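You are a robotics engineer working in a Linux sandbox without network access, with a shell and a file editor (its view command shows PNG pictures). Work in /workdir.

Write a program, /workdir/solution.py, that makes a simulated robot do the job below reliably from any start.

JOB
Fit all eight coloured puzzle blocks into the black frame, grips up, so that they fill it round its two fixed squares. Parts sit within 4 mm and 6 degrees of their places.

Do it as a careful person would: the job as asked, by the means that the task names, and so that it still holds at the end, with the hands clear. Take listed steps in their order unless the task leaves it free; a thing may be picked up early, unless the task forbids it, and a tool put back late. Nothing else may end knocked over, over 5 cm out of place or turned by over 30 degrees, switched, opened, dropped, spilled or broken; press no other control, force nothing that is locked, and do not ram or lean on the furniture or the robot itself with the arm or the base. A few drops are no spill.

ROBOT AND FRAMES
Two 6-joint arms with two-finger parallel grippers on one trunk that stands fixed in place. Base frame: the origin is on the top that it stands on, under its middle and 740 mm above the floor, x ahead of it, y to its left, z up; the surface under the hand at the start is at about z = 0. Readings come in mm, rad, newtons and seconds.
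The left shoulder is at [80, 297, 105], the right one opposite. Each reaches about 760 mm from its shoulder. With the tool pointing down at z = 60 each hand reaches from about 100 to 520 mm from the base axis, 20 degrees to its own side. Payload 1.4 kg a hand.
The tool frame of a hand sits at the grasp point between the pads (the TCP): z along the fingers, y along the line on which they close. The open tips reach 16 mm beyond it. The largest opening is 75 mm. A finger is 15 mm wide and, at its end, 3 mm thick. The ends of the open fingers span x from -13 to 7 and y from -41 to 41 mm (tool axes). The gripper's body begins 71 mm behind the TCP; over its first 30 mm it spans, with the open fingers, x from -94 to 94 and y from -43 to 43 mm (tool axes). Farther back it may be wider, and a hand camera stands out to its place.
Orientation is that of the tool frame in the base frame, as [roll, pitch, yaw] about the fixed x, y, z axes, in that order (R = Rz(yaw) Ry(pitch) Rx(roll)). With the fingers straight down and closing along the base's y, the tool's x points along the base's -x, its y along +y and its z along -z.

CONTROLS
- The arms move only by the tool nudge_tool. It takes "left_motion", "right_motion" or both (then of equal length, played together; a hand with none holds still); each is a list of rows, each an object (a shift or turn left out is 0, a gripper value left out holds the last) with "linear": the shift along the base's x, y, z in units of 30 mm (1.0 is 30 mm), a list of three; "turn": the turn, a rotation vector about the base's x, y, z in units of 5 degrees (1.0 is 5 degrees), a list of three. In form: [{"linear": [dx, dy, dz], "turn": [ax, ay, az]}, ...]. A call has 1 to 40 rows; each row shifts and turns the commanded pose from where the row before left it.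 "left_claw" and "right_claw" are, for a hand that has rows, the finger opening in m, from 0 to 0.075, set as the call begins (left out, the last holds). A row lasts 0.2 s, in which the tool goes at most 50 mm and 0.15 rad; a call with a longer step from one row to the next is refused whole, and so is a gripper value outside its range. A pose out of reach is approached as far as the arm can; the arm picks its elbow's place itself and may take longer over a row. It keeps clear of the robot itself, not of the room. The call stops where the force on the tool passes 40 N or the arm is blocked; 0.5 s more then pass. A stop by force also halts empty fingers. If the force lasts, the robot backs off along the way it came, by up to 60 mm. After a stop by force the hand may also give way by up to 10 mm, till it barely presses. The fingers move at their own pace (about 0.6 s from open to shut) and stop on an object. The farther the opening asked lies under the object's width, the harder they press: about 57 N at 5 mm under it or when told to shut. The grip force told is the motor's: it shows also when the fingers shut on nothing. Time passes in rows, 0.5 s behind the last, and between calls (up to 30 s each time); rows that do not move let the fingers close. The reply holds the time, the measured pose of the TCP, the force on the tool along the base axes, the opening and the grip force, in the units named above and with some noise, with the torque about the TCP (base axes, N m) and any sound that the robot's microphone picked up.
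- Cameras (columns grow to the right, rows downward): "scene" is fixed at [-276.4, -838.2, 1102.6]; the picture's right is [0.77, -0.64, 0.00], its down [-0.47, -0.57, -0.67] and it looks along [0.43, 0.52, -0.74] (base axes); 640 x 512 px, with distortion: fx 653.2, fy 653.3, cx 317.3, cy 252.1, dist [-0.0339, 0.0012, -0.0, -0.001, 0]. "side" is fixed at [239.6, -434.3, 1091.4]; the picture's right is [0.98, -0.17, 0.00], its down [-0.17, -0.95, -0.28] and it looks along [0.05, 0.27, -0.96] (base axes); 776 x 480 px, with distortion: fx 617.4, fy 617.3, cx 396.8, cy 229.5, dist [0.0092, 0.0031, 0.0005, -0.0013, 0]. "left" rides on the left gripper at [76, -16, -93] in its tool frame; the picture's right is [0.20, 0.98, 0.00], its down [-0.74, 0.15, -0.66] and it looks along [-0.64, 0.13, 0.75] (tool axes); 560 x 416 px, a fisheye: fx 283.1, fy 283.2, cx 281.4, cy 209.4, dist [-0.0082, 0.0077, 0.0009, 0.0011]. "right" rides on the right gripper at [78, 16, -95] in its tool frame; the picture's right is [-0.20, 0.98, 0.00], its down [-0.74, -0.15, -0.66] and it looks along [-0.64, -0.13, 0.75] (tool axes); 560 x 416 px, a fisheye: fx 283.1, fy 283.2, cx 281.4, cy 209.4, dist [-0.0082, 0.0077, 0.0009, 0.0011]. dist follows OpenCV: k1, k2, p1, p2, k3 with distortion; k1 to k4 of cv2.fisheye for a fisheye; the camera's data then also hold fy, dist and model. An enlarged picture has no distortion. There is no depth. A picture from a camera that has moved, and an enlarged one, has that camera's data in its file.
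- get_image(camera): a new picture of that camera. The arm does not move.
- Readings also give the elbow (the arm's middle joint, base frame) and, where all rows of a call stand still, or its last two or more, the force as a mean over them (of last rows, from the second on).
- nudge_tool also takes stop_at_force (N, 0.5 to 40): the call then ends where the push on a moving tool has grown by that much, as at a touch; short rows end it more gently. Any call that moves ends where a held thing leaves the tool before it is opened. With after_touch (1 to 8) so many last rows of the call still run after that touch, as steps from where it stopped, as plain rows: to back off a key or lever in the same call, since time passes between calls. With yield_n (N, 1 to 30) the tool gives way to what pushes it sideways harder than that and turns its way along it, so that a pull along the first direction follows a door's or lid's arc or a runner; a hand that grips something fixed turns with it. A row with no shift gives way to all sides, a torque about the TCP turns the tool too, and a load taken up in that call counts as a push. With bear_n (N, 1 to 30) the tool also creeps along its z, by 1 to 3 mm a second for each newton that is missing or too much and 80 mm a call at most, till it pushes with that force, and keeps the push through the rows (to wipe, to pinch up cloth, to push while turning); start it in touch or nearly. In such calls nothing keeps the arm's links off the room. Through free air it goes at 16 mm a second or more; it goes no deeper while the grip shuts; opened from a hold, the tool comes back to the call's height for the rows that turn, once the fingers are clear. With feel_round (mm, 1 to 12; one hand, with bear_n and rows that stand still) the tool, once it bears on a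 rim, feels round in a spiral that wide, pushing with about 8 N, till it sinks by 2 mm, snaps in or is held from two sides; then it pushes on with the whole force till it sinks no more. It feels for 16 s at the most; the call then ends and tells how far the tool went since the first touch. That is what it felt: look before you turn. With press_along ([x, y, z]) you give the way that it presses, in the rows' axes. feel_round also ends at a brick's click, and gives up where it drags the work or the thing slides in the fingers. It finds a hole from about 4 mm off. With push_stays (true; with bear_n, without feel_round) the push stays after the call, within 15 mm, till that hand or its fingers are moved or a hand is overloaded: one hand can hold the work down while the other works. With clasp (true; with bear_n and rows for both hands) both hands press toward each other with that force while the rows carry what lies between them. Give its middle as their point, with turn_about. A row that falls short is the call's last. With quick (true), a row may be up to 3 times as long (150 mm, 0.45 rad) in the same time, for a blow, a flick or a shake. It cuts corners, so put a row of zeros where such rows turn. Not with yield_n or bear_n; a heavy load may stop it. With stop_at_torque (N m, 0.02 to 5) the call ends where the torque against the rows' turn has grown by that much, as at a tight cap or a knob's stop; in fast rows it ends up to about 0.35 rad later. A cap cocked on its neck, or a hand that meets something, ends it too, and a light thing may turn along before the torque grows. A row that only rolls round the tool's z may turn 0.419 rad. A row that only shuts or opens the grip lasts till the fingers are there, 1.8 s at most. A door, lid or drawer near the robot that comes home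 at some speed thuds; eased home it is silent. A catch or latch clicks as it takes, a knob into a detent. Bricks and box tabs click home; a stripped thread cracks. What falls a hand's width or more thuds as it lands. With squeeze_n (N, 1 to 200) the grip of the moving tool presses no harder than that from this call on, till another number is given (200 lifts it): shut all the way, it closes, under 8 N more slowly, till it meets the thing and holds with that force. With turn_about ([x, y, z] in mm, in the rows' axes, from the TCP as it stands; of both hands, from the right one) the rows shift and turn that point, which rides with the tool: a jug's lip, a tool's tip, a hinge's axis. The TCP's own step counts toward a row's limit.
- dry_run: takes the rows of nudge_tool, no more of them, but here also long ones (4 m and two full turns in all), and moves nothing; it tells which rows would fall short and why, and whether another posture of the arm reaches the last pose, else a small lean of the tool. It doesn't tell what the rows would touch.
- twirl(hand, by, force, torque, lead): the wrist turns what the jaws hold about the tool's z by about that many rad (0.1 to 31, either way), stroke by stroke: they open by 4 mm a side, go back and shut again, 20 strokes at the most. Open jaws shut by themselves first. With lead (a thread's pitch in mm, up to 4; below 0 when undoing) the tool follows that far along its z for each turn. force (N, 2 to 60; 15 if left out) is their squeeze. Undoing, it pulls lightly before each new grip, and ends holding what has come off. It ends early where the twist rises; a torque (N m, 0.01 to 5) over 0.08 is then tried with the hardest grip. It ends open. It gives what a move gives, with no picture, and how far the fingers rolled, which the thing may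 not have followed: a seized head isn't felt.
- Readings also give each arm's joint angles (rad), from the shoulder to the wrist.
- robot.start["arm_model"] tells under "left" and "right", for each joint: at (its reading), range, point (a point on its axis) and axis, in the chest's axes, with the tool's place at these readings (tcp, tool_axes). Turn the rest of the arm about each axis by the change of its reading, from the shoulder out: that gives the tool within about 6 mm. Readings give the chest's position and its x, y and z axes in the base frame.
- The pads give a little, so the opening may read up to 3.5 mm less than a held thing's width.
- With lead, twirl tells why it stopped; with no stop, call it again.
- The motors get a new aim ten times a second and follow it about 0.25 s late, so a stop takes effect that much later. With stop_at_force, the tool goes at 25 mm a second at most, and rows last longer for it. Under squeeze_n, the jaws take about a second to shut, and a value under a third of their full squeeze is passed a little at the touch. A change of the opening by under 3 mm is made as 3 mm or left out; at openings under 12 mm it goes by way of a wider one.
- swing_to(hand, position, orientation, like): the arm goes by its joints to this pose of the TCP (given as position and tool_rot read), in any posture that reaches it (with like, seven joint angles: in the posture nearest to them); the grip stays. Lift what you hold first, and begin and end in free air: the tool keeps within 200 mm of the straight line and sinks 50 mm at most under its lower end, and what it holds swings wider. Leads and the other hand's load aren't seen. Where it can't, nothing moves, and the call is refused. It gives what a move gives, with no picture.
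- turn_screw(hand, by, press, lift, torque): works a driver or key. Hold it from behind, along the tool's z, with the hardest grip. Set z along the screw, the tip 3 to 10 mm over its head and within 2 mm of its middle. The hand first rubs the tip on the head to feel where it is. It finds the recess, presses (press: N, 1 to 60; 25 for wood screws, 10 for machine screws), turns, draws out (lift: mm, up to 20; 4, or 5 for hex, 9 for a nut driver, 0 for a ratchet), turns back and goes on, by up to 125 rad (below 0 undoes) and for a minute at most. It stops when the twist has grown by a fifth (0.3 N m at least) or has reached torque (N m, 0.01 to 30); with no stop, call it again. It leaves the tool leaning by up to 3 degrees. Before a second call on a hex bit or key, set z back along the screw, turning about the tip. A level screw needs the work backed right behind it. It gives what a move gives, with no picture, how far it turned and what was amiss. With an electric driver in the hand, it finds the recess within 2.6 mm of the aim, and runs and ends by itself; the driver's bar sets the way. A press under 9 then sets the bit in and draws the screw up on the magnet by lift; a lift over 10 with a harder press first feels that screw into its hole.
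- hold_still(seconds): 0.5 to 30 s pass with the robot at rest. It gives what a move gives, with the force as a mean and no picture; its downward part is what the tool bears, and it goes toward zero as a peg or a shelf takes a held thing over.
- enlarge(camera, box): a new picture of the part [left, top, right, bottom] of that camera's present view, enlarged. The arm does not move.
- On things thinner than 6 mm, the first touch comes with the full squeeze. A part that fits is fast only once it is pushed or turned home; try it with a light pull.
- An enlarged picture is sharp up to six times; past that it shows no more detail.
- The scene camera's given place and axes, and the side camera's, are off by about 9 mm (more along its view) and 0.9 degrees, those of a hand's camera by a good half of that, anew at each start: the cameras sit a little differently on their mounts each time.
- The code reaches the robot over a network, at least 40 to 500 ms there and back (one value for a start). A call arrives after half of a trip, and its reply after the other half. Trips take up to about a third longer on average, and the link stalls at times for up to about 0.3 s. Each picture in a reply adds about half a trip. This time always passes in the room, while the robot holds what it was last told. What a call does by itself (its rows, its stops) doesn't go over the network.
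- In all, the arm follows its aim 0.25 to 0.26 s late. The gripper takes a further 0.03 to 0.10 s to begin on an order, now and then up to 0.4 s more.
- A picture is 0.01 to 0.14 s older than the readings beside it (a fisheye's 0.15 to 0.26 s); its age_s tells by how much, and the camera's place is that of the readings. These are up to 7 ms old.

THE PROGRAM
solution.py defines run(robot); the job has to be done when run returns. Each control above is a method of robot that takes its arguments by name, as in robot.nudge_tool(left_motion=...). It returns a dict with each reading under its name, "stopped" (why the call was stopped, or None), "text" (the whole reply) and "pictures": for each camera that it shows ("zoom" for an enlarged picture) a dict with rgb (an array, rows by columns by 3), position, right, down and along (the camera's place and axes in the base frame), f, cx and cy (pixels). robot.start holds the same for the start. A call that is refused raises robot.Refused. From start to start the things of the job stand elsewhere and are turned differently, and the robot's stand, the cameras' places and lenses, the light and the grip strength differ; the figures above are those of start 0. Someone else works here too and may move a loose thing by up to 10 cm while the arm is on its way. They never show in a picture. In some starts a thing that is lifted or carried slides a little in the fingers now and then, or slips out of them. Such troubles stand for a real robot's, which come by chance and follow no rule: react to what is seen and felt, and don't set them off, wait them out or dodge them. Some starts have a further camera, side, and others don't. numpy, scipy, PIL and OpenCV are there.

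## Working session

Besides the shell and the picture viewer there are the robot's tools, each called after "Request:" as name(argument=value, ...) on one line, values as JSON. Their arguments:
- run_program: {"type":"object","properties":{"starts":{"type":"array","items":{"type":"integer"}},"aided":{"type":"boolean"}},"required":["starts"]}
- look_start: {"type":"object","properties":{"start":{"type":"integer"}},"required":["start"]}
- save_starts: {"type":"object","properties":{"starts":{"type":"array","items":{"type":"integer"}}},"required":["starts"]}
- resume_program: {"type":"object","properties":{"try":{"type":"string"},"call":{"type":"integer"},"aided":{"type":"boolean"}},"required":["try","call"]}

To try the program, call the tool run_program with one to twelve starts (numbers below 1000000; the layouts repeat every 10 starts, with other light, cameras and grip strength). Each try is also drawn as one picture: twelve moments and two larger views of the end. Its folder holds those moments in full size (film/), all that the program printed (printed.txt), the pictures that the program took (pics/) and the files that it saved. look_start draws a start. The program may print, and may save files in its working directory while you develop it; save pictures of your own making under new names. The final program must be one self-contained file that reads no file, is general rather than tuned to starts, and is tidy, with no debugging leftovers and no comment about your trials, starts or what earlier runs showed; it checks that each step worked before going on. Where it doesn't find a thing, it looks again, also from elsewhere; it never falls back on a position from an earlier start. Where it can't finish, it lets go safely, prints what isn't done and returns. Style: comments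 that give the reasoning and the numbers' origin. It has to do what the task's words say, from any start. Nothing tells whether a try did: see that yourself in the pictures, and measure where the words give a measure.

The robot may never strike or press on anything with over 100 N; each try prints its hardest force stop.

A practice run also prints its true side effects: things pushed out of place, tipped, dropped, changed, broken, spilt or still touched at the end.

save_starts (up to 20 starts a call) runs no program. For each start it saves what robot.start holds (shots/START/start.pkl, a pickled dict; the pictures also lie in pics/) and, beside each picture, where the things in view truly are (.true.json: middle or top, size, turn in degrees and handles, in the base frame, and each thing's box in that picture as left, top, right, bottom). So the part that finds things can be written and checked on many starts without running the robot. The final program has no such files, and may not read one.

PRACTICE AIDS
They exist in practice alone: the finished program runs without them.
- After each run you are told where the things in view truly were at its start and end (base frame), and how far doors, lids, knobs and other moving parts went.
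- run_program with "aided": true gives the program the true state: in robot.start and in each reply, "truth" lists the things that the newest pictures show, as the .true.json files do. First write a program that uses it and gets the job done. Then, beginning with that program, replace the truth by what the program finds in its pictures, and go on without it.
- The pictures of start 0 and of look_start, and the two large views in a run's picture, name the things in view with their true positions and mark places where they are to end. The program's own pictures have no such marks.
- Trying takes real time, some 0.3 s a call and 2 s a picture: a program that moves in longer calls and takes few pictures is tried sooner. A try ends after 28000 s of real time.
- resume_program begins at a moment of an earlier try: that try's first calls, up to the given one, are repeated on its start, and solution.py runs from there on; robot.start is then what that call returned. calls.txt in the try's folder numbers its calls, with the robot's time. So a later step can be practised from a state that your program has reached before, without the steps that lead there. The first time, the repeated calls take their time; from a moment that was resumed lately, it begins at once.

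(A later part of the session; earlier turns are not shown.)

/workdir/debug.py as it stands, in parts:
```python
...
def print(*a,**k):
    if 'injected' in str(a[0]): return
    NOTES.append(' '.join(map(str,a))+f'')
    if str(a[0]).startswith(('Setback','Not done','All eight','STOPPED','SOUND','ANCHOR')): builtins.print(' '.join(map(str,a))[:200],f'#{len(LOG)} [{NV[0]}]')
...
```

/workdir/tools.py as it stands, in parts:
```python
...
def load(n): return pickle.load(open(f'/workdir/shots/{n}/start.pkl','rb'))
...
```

```bash
cd /workdir; sed -n 261,510p src/g_job.py; cat debug.py inject.py
```

```text
        else:
            missed.append(aimed)
            raise Setback("the hand does not get over its grip")
        missed.append(aimed)  # till the fingers have it
        arm.inch(block @ hold, PAD)
        note("at grip", six(inverse(block @ hold) @ arm.tool) * [1, 1, 1, 57, 57, 57])
        if np.linalg.norm(moved(arm.tool, PAD) - moved(block @ hold, PAD)) > 4:
            raise Setback("the fingers do not get to its grip")
        held = inverse(arm.tool) @ block
        arm.grip(0)
        note("gripped", arm.opening)
        if not 8 < arm.opening < 18.3:  # the grip's diagonal is 17.8 mm, the body's least width 19.2
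            raise Setback("the fingers missed its grip")
        self.held = held
        missed.clear()
        arm.go(self.model.raised(arm.tool, CARRY), pace=10)
        self.check_hold(name)
        return direct

    def check_hold(self, name):
        """Measures how the block sits in the fingers; they may have turned it square to themselves."""
        twist = (yaw_of(inverse(self.held) @ pointing(0, 0, 0)) + np.pi / 4) % (np.pi / 2) - np.pi / 4
        shares = np.linspace(0, 1, 1 + int(abs(twist) / 0.15))
        at = self.close_look(BLOCKS[name], self.arm.tool @ self.held, GRIPPED, twist * shares)
        if at is None or self.arm.opening < 8:
            raise Setback("it is not as it should be in the fingers")
        note("held", six(inverse(self.held) @ inverse(self.arm.tool) @ at) * [1, 1, 1, 57, 57, 57])
        self.held = inverse(self.arm.tool) @ at

    def let_go(self, name):
        self.loose[name] = self.arm.tool @ self.held
        self.held = None
        self.arm.grip(AJAR)
        self.arm.go(self.model.raised(self.arm.tool, 45), pace=10)

    def set_down(self, name):
        """Puts the held block on a free spot."""
        goal = self.free_spot(name)
        self.arm.go(self.model.raised(goal, CARRY))
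        self.arm.go(self.model.tipped(goal, 25), pace=8)
        self.touch_down()
        self.let_go(name)

    def touch_down(self):
        """Lowers the held block till the arm's readings show that it follows no more."""
        for _ in range(12):
            if not self.arm.inch(self.model.tipped(self.arm.tool, -20), PAD):
                return
        raise Setback("it found nothing to stand on")

    # ------------------------------------------------------------ fitting
    def sight(self, name=None, spread=NEAR, margin=22):
        """Fits the frame, the placed blocks and the held one in one picture of a block's place, or of all places."""
        arm = self.arm
        corners = (moved(self.puzzle.places[name], BLOCKS[name].corners) if name else self.puzzle.solid.corners)
        rim = np.array(list(itertools.product((-margin, margin), (-margin, margin), [0])))
        points = moved(self.site, corners.reshape(-1, 1, 3) + rim).reshape(-1, 3)
        fixed = [Body(self.puzzle.solid, np.eye(4)), *(Body(BLOCKS[other], at) for other, at in self.placed.items())]
        own = [] if self.held is None else [Body(BLOCKS[name], self.in_frame(), held=True)]
        for body in own:
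            points = np.r_[points, moved(self.site @ body.at, body.solid.corners).reshape(-1, 3)]
        view = self.eye.look(points, margin=4)
        coarse, fine = reaches_for(view, points.mean(0), 2 * spread[0])
        camera = refine(view, fixed + own, coarse, inverse(self.site) @ view.pose, spread, coarse=True)
        for body in fixed[1:] + own:
            body.spread = STEADY if body.held else GRIPPED if name in (None, body.solid.name) else RESTING
        camera = refine(view, fixed + own, fine, camera, NEAR)
        # A block can be drawn to its neighbours' edges; one that fits badly is tried again from where it was expected.
        strays = [body for body in fixed[1:] + own if body.support < 0.7]
        for body in strays:
            body.at, body.spread = body.expected, STEADY if body.held else RESTING
        if strays:
            camera = refine(view, fixed + own, fine[1:], camera, NEAR)
        note("sight", view, fixed + own, camera)
        if sum((body.support - 0.45) * body.seen for body in fixed) <= 0:
            raise Setback("the frame is not where it was expected")
        self.site = view.pose @ inverse(camera)
        self.placed.update({body.solid.name: body.at for body in fixed[1:] if body.support > 0.6})
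        for body in own:
            if body.support > 0.65:
                self.held = inverse(arm.tool) @ self.site @ body.at
            elif body.at[2, 3] > GATE:  # lower down, its neighbours hide too much of it
                self.check_hold(name)
        return fixed[1:]

    def in_frame(self):
        """The held block's pose in the frame."""
        return inverse(self.site) @ self.arm.tool @ self.held

    def aim_at(self, name, height):
        """The tool's pose that holds the block over the middle of the room left for it, and the block's middle."""
        at = self.puzzle.shifted(name, self.puzzle.best_offset(name, self.placed), height)
        goal = self.site @ at @ inverse(self.held)
        if goal[2, 2] > -0.85 or self.model.solve(goal, self.arm.joints, 0.04)[1] > 2 and self.model.posture(goal) is None:
            raise Setback("it has turned too far in the fingers")
        return goal, moved(self.held, np.r_[np.mean(SHAPES[name], 0) * CELL, 0])

    def line_up(self, name):
        """Holds the block 3 mm over its hole, so that the shoulder joint alone will sink it through the chamfers."""
        arm, far = self.arm, True
        for _ in range(6):
            if far:
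                # Sinking tips the block; it starts tipped back, to be level when it is two thirds in.
                arm.go(self.model.tipped(self.aim_at(name, 4)[0], TOP - 1), pace=6)
            else:
                arm.inch(*self.aim_at(name, GATE), lower=False)
            self.sight(name)
            turns = np.abs(self.model.fine_turns(*self.aim_at(name, GATE), arm.joints))
            self.report("gate %s" % (turns * 1000), name)
            if (turns[3:] < [0.0025, 0.003, 0.009]).all():  # half a millimetre at the block's ends
                return
            far = turns[3:5].max() > 0.03

    def sink(self, name):
        """Lowers the lined-up block to the frame's floor. Tells whether it got there."""
        self.arm.inch(*self.aim_at(name, GATE - 1))
        self.report("entered", name)
        if self.in_frame()[2, 3] < GATE + 1:
            self.arm.inch(*self.aim_at(name, -1))
        self.sight(name)
        self.report("floor", name)
        return moved(self.in_frame(), np.r_[np.mean(SHAPES[name], 0) * CELL, 0])[2] < 2.5

    def fit_in(self, name):
        self.arm.go(self.model.raised(self.aim_at(name, 0)[0], CARRY - 5))
        self.sight(name, FAR, margin=45)
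        self.arm.anchor()
        self.arm.go(self.model.raised(self.aim_at(name, 0)[0], TALL + 5), pace=6)
        self.sight(name, margin=30)
        for _ in range(5):
            self.line_up(name)
            if self.sink(name):
                break
        else:
            self.doubt = True
            raise Setback("it does not go in")
        at = self.in_frame()
        self.let_go(name)
        self.count_in(name, at)
        self.check_seats(name)

    def distance_from_place(self, name, at):
        corners = BLOCKS[name].corners
        return np.abs(moved(at, corners) - moved(self.puzzle.places[name], corners)).max()

    def count_in(self, name, at):
        self.loose.pop(name, None)
        self.tries[name] = 0
        self.placed[name] = self.puzzle.shifted(name, self.puzzle.offset(name, at), 0)

    def check_seats(self, name=None, spread=NEAR):
        """Looks whether a block, or each one, sits in its place; one that does not counts as loose again."""
        amiss = []
        for body in self.sight(name, spread, margin=50 if name else 5):
            other = body.solid.name
            if name in (None, other):
                note("seat", other, body.support, body.at[2, 3], np.degrees(tilt_of(body.at)), "|", *(f"{n[:3]} {self.puzzle.offset(n, T) * [1, 1, 57]}" for n, T in self.placed.items() if name or n == other))
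                if body.support > 0.6 and self.distance_from_place(other, body.at) < SEATED:
                    self.count_in(other, body.at)
                else:
                    self.loose[other] = self.site @ self.placed.pop(other)
                    amiss.append(other)
        if amiss:
            raise Setback(f"not seen in its place: {', '.join(amiss)}")

    # ------------------------------------------------------------ the whole job
    def advance(self, name):
        """Takes a block to its place or, where one hold cannot do that, to a spot from which one can."""
        block = self.find(name)
        if self.distance_from_place(name, inverse(self.site) @ block) < 20:
            self.sight(name, FAR, margin=45)
            if self.distance_from_place(name, inverse(self.site) @ block) < SEATED:
                return self.count_in(name, inverse(self.site) @ block)
        if self.take(name, block):
            self.fit_in(name)
        else:
            self.set_down(name)

    def back_off(self, name):
        """Lifts the hand clear after a setback. A block that is still in the fingers stays there."""
        arm = self.arm
        fallen = None if self.held is None else arm.tool @ self.held
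        with contextlib.suppress(*self.troubles):
            arm.grip(0 if self.held is not None else max(arm.opening, AJAR))
            arm.go(self.model.raised(arm.tool, np.clip(100 - arm.tool[2, 3], 0, CARRY)), pace=10)
            arm.anchor()
        if self.held is not None and arm.opening < 8:
            self.held, self.loose[name] = None, pose([*fallen[:2, 3], BOARD_Z])
            self.tries[name] = 0  # it may lie on top of others

    def give_up(self, name):
        """Leaves no block in the fingers, and the hand clear."""
        with contextlib.suppress(*self.troubles):
            if self.held is not None:
                self.set_down(name)
        with contextlib.suppress(*self.troubles):
            if self.held is not None:
                self.touch_down()
                self.let_go(name)
        self.back_off(name)

    def next_block(self, last):
        """A block gets three tries in a row. What lies on the frame goes first; then the nearest, to clear the way."""
        def rank(name):
            place = self.loose[name][:3, 3] if name in self.loose else np.full(3, 1000)
            return self.tries[name] // 3, self.from_frame([place]) > 0, name != last, self.model.radius(place)
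        return min((name for name in BLOCKS if name not in self.placed and self.tries[name] < 9), key=rank, default=None)

    def work(self):
        name, ready, unsure, setbacks = None, False, True, 0
        while setbacks < 30:
            try:
                if not ready:
                    self.prepare()
                    ready = True
                if self.held is not None:
                    self.set_down(name)
                if unsure:
                    self.find_frame()
                    unsure = False
                name = self.next_block(name)
                if name and not self.doubt:
                    self.tries[name] += 1
                    self.advance(name)
                    continue
                self.doubt = False
                self.travel(self.viewpoint(self.site[:3, 3], turn=(0, 0.5, -0.5)[setbacks % 3]))
                self.check_seats(spread=FAR)
                if not name:
                    break
            except self.troubles as trouble:
                print(f"Setback{f' with the {name} block' if name else ''}: {trouble}")
                self.back_off(name)
                unsure, setbacks = True, setbacks + 1
        else:
            self.give_up(name)
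        left = [other for other in BLOCKS if other not in self.placed]
        print(f"Not done: {', '.join(left)} not in the frame." if left else "All eight blocks are in the frame.")


def run(robot):
    Job(robot).work()


import pickle, traceback, os, time
np.set_printoptions(precision=2,suppress=True,linewidth=190)
LOG=[]; NV=[0]; NOTES=[]
import builtins
def print(*a,**k):
    if 'injected' in str(a[0]): return
    NOTES.append(' '.join(map(str,a))+f'')
    if str(a[0]).startswith(('Setback','Not done','All eight','STOPPED','SOUND','ANCHOR')): builtins.print(' '.join(map(str,a))[:200],f'#{len(LOG)} [{NV[0]}]')
def overlay(view,bodies,camera=None,z=1.0,gamma=.7):
    camera=view.pose if camera is None else camera
    im=cv2.resize((255*(view.rgb/255)**gamma).astype(np.uint8),None,fx=z,fy=z,interpolation=cv2.INTER_CUBIC)
    m=cv2.resize(view.masked,im.shape[1::-1],interpolation=cv2.INTER_NEAREST)
    cv2.drawContours(im,cv2.findContours(m,cv2.RETR_LIST,cv2.CHAIN_APPROX_NONE)[0],-1,(0,255,255),1)
    for b in bodies:
        i,px,n,rim=visible_edges(view,camera,b,bodies,0)
        for u,r in zip(px,rim): cv2.circle(im,tuple(int(round(x)) for x in (u+.5)*z-.5),1,(255,0,255) if r else (255,255,0),-1)
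    return im
def note(*w):
    if len(w)>1 and isinstance(w[1],View):
        tag,v,B,cam=w; NV[0]+=1; os.makedirs('ov',exist_ok=True)
        cv2.imwrite(f'ov/{NV[0]:03d}.jpg',overlay(v,B,cam)[...,::-1])
        d={k:x for k,x in v.__dict__.items() if k!='maps'}; d['rgb']=cv2.imencode('.png',v.rgb.astype(np.uint8))[1]; d['masked']=cv2.imencode('.png',v.masked)[1]
        pickle.dump((tag,d,[(b.solid.name,b.at,b.expected,b.held,b.seen,b.support*b.seen) for b in B],cam),open(f'ov/{NV[0]:03d}.pkl','wb'))
        print(f'   [{NV[0]}]',tag,' '.join(f'{b.solid.name[:3]} {b.support:.2f}/{b.seen}' for b in B))
    else: print(*[f'{x:.2f}' if isinstance(x,float) else x for x in w],f'#{len(LOG)}')
class Logged:
    def __init__(s,robot): s.r=robot; s.start=robot.start; s.Refused=robot.Refused; s.n=0
    def __getattr__(s,n):
        def f(**kw):
            r=getattr(s.r,n)(**kw); s.n+=1
            LOG.append((n,kw,{k:v for k,v in r.items() if k not in('pictures','text')}))
            if r.get('stopped'): print('STOPPED',s.n,r['stopped'])
            if 'sound' in r['text'].lower() or 'heard' in r['text'].lower(): print('SOUND',s.n,[l for l in r['text'].splitlines() if 'sound' in l.lower() or 'heard' in l.lower()])
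            odd=[l[:250] for l in r['text'].splitlines() if not l.startswith(('left_','right','chest','t:','stopped'))]
            if odd and n in('nudge_tool','swing_to'): print('TEXT',s.n,odd)
            return r
        return f
_run=run
def run(robot):
    try: _run(Logged(robot))
    except Exception: traceback.print_exc(file=__import__('sys').stdout)
    finally: pickle.dump(LOG,open('log.pkl','wb')); open('notes.txt','w').write('\n'.join(NOTES))

def report(self, word, name):
    at, target = self.in_frame(), self.puzzle.best_offset(name, self.placed)
    note(word, name, (self.puzzle.offset(name, at) - target) * [1, 1, 57], "z", moved(at, np.r_[np.mean(SHAPES[name], 0) * CELL, 0])[2], "tilt", np.degrees(tilt_of(at)),
         "target", target * [1, 1, 57], self.puzzle.room(name, self.puzzle.shifted(name, target, 0), self.placed))

Job.report=report

def room(self, name, at, placed):
    """The narrowest gap between a block and the frame or the placed blocks."""
    offsets = {other: np.zeros(3) for other in self.places}
    offsets.update({other: self.offset(other, T) for other, T in {**placed, name: at}.items()})
    counts = [own == name and (other is None or other in placed) for own, other, _, _ in self.joins]
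    return self.gaps(offsets)[counts].min(initial=2 * GAP)

Puzzle.room=room

_fit_in=Job.fit_in; DROPPED={}; RNG=[]
def fit_in(self,name):
    if not RNG: RNG.append(np.random.default_rng(int(self.robot.start['pictures']['scene']['rgb'].sum())))
    if DROPPED.get(name,0)>=1: return _fit_in(self,name)
    DROPPED[name]=DROPPED.get(name,0)+1
    arm=self.arm; path=arm.line(self.model.raised(self.aim_at(name,0)[0],CARRY-5),25)
    k=int(np.clip(RNG[0].uniform(.3,.95)*len(path),1,len(path)-2))
    arm.follow(path[:k]); arm.play(path[k:k+2]+[path[min(k+1,len(path)-1)]]*2,24); arm.aim=arm.joints
    print('INJECT',name,self.in_frame()[:3,3].round())
    raise Stopped('injected drop')
Job.fit_in=fit_in
```

```bash
cd /workdir; ls runs | tail -15; grep -n -B25 -A25 "not as it should" runs/021_start31/notes.txt | grep -v "inch\|   go" | cut -c1-220; ls runs/021_start31 runs/021_start31/ov | head -30
```

```text
020_start25
020_start29
020_start38
021_start16
021_start19
021_start30
021_start31
021_start32
021_start33
021_start34
021_start35
021_start36
021_start37
021_start39
021_start48
456-seat yellow 0.98 0.39 0.10 | pur [ 0.18 -0.14  0.41] ora [ 0.16 -0.56  0.31] blu [-0.14 -0.65  0.21] red [ 0.46 -0.69 -0.18] whi [ 0.05 -0.77 -0.01] gre [ 0.11  1.28 -0.05] yel [ 0.31 -1.12  0.24] #374
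458-   [92] inspect 0.91 tea 0.91/155
459-   [93] close tea 0.86/198
460-rough [ -0.   -10.04  29.87 -97.02  97.02  45.24] 50.00 [-0.08  0.98  0.91  0.41  1.97  0.34] #378
461-BLOCK teal [ 699.68 -407.46   18.19    0.03   -0.04   -2.17] False 50.00 [-0.08  0.98  0.91  0.41  1.97  0.34] #378
463-   [94] close tea 0.90/203
464-take 35 [2.48 3.78 6.31 1.08 0.42 0.36] #380
466-   [95] close tea 0.85/188
467-take 7 [2.13 3.23 1.38 0.23 0.32 0.1 ] #383
477-at grip [ 3.57 -0.68  1.58 -0.87  0.25  1.11] #392
478-gripped 11.80 #393
480-   [96] close tea 0.26/144
481:Setback with the teal block: it is not as it should be in the fingers
491-   [97] inspect 0.64 fra 0.64/242
492-   [98] close fra 0.69/369
494-   [99] inspect 0.99 tea 0.99/169
495-   [100] close tea 0.83/227
496-BLOCK teal [ 493.49 -357.74   11.96    0.03   -0.03   -1.7 ] True 0.00 [-0.04  0.65  1.29  1.17  1.57 -1.48] #412
498-   [101] close tea 0.87/171
499-take 35 [3.95 0.85 0.5  0.35 0.65 0.49] #414
501-   [102] close tea 0.84/187
502-take 7 [1.01 0.9  1.96 0.44 0.07 0.02] #417
runs/021_start31:
calls.txt
film
film.png
log.pkl
notes.txt
ov
pics
printed.txt
solution.py

runs/021_start31/ov:
001.jpg
001.pkl
002.jpg
002.pkl
003.jpg
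003.pkl
004.jpg
004.pkl
005.jpg
005.pkl
006.jpg
006.pkl
007.jpg
007.pkl
008.jpg
008.pkl
009.jpg
009.pkl
```

```bash
cd /workdir; python3 -c "
import cv2,numpy as np
ims=[cv2.imread(f'runs/021_start31/ov/{n:03d}.jpg') for n in (95,96)]
h=max(i.shape[0] for i in ims)
ims=[cv2.copyMakeBorder(i,0,h-i.shape[0],0,5,0) for i in ims]
cv2.imwrite('tmp_a.png',np.hstack(ims))
"
```

```text
(no output)
```

View /workdir/tmp_a.png

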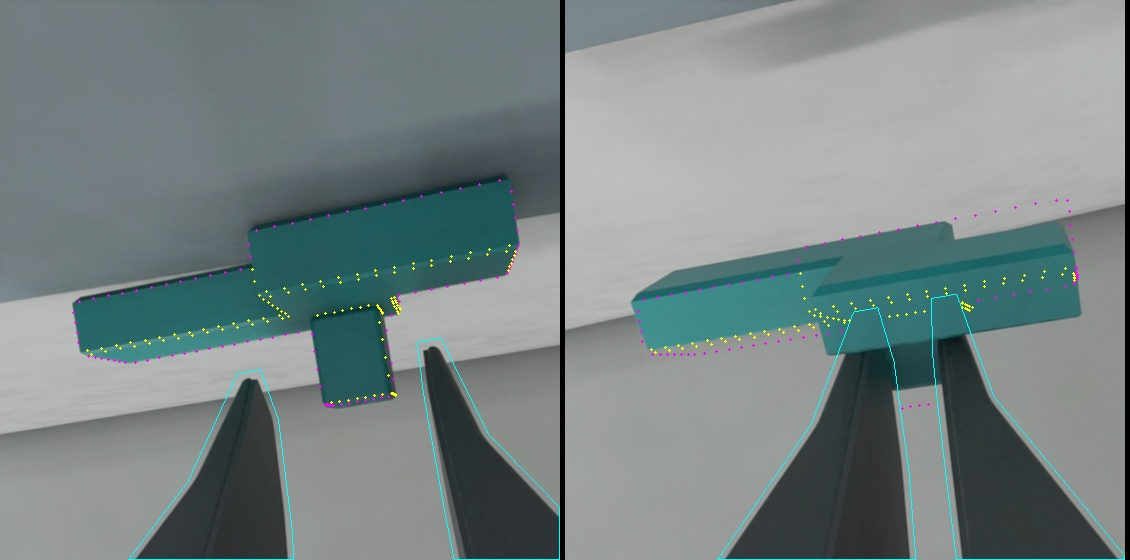

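```bash
cd /workdir; ls shots | head -50 | tr '\n' ' '; ls shots/0 shots/0/pics; python3 - <<'E'
import json,glob,numpy as np
d=json.load(open(glob.glob('shots/0/pics/*scene*.true.json')[0]))
print(json.dumps(d)[:1800])
E
```

```text
0 1 10 11 12 13 14 15 16 17 18 19 2 3 4 5 6 7 8 9 shots/0:
pics
start.pkl

shots/0/pics:
000_left.json
000_left.png
000_left.true.json
000_right.json
000_right.png
000_right.true.json
000_scene.json
000_scene.png
000_scene.true.json
000_side.json
000_side.png
000_side.true.json
{"time_s": 0.0, "things": [{"name": "puzzle block", "centre": [173.0, 62.0, 19.0], "size": [39.0, 79.0, 28.0], "yaw": -70.0, "tilt": 16, "foot_top_z": [0.0, 37.0], "box": [198, 253, 228, 280]}, {"name": "puzzle block", "centre": [469.0, -132.0, 22.0], "size": [59.0, 59.0, 28.0], "yaw": 59.0, "tilt": 0, "foot_top_z": [8.0, 36.0], "box": [359, 238, 384, 263]}, {"name": "puzzle block", "centre": [319.0, -368.0, 22.0], "size": [59.0, 39.0, 28.0], "yaw": -107.0, "tilt": 0, "foot_top_z": [8.0, 36.0], "box": [382, 337, 409, 368]}, {"name": "puzzle block", "centre": [93.0, -161.0, 21.0], "size": [39.0, 59.0, 28.0], "yaw": 99.0, "tilt": 12, "foot_top_z": [0.0, 42.0], "box": [227, 331, 262, 365]}, {"name": "puzzle block", "centre": [588.0, -319.0, 22.0], "size": [59.0, 59.0, 28.0], "yaw": -7.0, "tilt": 0, "foot_top_z": [8.0, 36.0], "box": [456, 260, 488, 288]}, {"name": "puzzle block", "centre": [406.0, -385.0, 22.0], "size": [79.0, 39.0, 28.0], "yaw": -137.0, "tilt": 0, "foot_top_z": [8.0, 36.0], "box": [424, 318, 444, 353]}, {"name": "puzzle block", "centre": [291.0, 15.0, 22.0], "size": [59.0, 59.0, 28.0], "yaw": -53.0, "tilt": 0, "foot_top_z": [8.0, 36.0], "box": [253, 242, 285, 265]}, {"name": "puzzle block", "centre": [632.0, -471.0, 20.0], "size": [79.0, 39.0, 28.0], "yaw":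 18.0, "tilt": 15, "foot_top_z": [-3.0, 43.0], "box": [526, 286, 549, 321]}, {"name": "puzzle frame", "centre": [378.0, -237.0, 16.0], "size": [161.0, 141.0, 16.0], "yaw": -45.0, "tilt": 0, "foot_top_z": [8.0, 24.0], "box": [334, 269, 412, 329]}, {"name": "puzzle board", "centre": [378.0, -237.0, 7.0], "size": [670.0, 280.0, 13.0], "yaw": -45.0, "tilt": 0, "foot_top_z": [0.0, 13.0], "box": [206, 245, 542, 368]}, {"name": "orange t-shirt", "centre": [307.0, 210.0, 35.0], "corners": [[223.0, 265.0, 9.0], [
```

```bash
cd /workdir; python3 - <<'E'
import json,glob,numpy as np,pickle
for s in range(10):
    d=json.load(open(f'shots/{s}/pics/000_scene.true.json'))
    st=pickle.load(open(f'shots/{s}/start.pkl','rb'))
    m=st['arm_model']['right']; sh=np.array(m['point'][0])+st['chest position']
    ml=st['arm_model']['left']; sl=np.array(ml['point'][0])+st['chest position']
    B=[t for t in d['things'] if t['name']=='puzzle block']; F=[t for t in d['things'] if t['name']=='puzzle frame'][0]
    r=[int(np.hypot(*(np.array(t['centre'][:2])-sh[:2]))) for t in B]
    b=[int(np.degrees(np.arctan2(*(np.array(t['centre'][:2])-sh[:2])[::-1]))) for t in B]
    print(s,sh.round(),'frame',F['centre'][:2],F['yaw'],'r',int(np.hypot(*(np.array(F['centre'][:2])-sh[:2]))),sorted(r),min(b),max(b),[t['tilt'] for t in B], [t['name'] for t in d['things'] if not t['name'].startswith('puzzle')])
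E
```

```text
0 [  60. -300.   64.] frame [378.0, -237.0] -45.0 r 324 [142, 267, 356, 379, 390, 442, 528, 597] -16 76 [16, 0, 0, 12, 0, 0, 0, 15] ['orange t-shirt', 'green t-shirt']
1 [  60. -300.   64.] frame [414.0, -202.0] -45.0 r 367 [179, 283, 333, 393, 471, 482, 545, 626] -15 61 [0, 0, 0, 0, 0, 0, 12, 0] ['orange t-shirt']
2 [  60. -300.   64.] frame [414.0, -202.0] -45.0 r 367 [235, 315, 324, 384, 467, 499, 545, 582] -17 70 [9, 0, 0, 0, 0, 0, 0, 21] ['orange t-shirt']
3 [  60. -300.   64.] frame [300.0, -185.0] -90.0 r 265 [155, 217, 298, 339, 395, 425, 496, 552] -39 62 [9, 0, 0, 0, 0, 0, 0, 0] ['orange t-shirt', 'green t-shirt']
4 [  60. -300.   64.] frame [414.0, -202.0] -45.0 r 367 [220, 340, 380, 383, 442, 525, 556, 654] -19 70 [10, 0, 0, 0, 13, 12, 0, 0] ['orange t-shirt']
5 [  60. -300.   64.] frame [378.0, -237.0] -45.0 r 324 [157, 160, 311, 447, 487, 507, 531, 566] -20 85 [0, 0, 0, 12, 0, 0, 0, 0] ['orange t-shirt']
6 [  60. -300.   64.] frame [414.0, -202.0] -45.0 r 367 [220, 341, 405, 427, 455, 519, 537, 606] -15 73 [13, 0, 0, 0, 0, 0, 0, 0] ['orange t-shirt']
7 [  60. -300.   64.] frame [414.0, -202.0] -45.0 r 367 [218, 240, 344, 373, 431, 458, 518, 605] -9 70 [7, 0, 0, 0, 0, 0, 0, 0] ['orange t-shirt']
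8 [  60. -300.   64.] frame [378.0, -237.0] -45.0 r 324 [182, 195, 236, 311, 345, 397, 445, 502] -18 74 [34, 0, 14, 0, 0, 0, 0, 0] ['orange t-shirt', 'green t-shirt']
9 [  60. -300.   64.] frame [414.0, -202.0] -45.0 r 367 [282, 283, 348, 418, 447, 478, 514, 578] -7 74 [0, 0, 0, 11, 0, 0, 0, 0] ['orange t-shirt']
```

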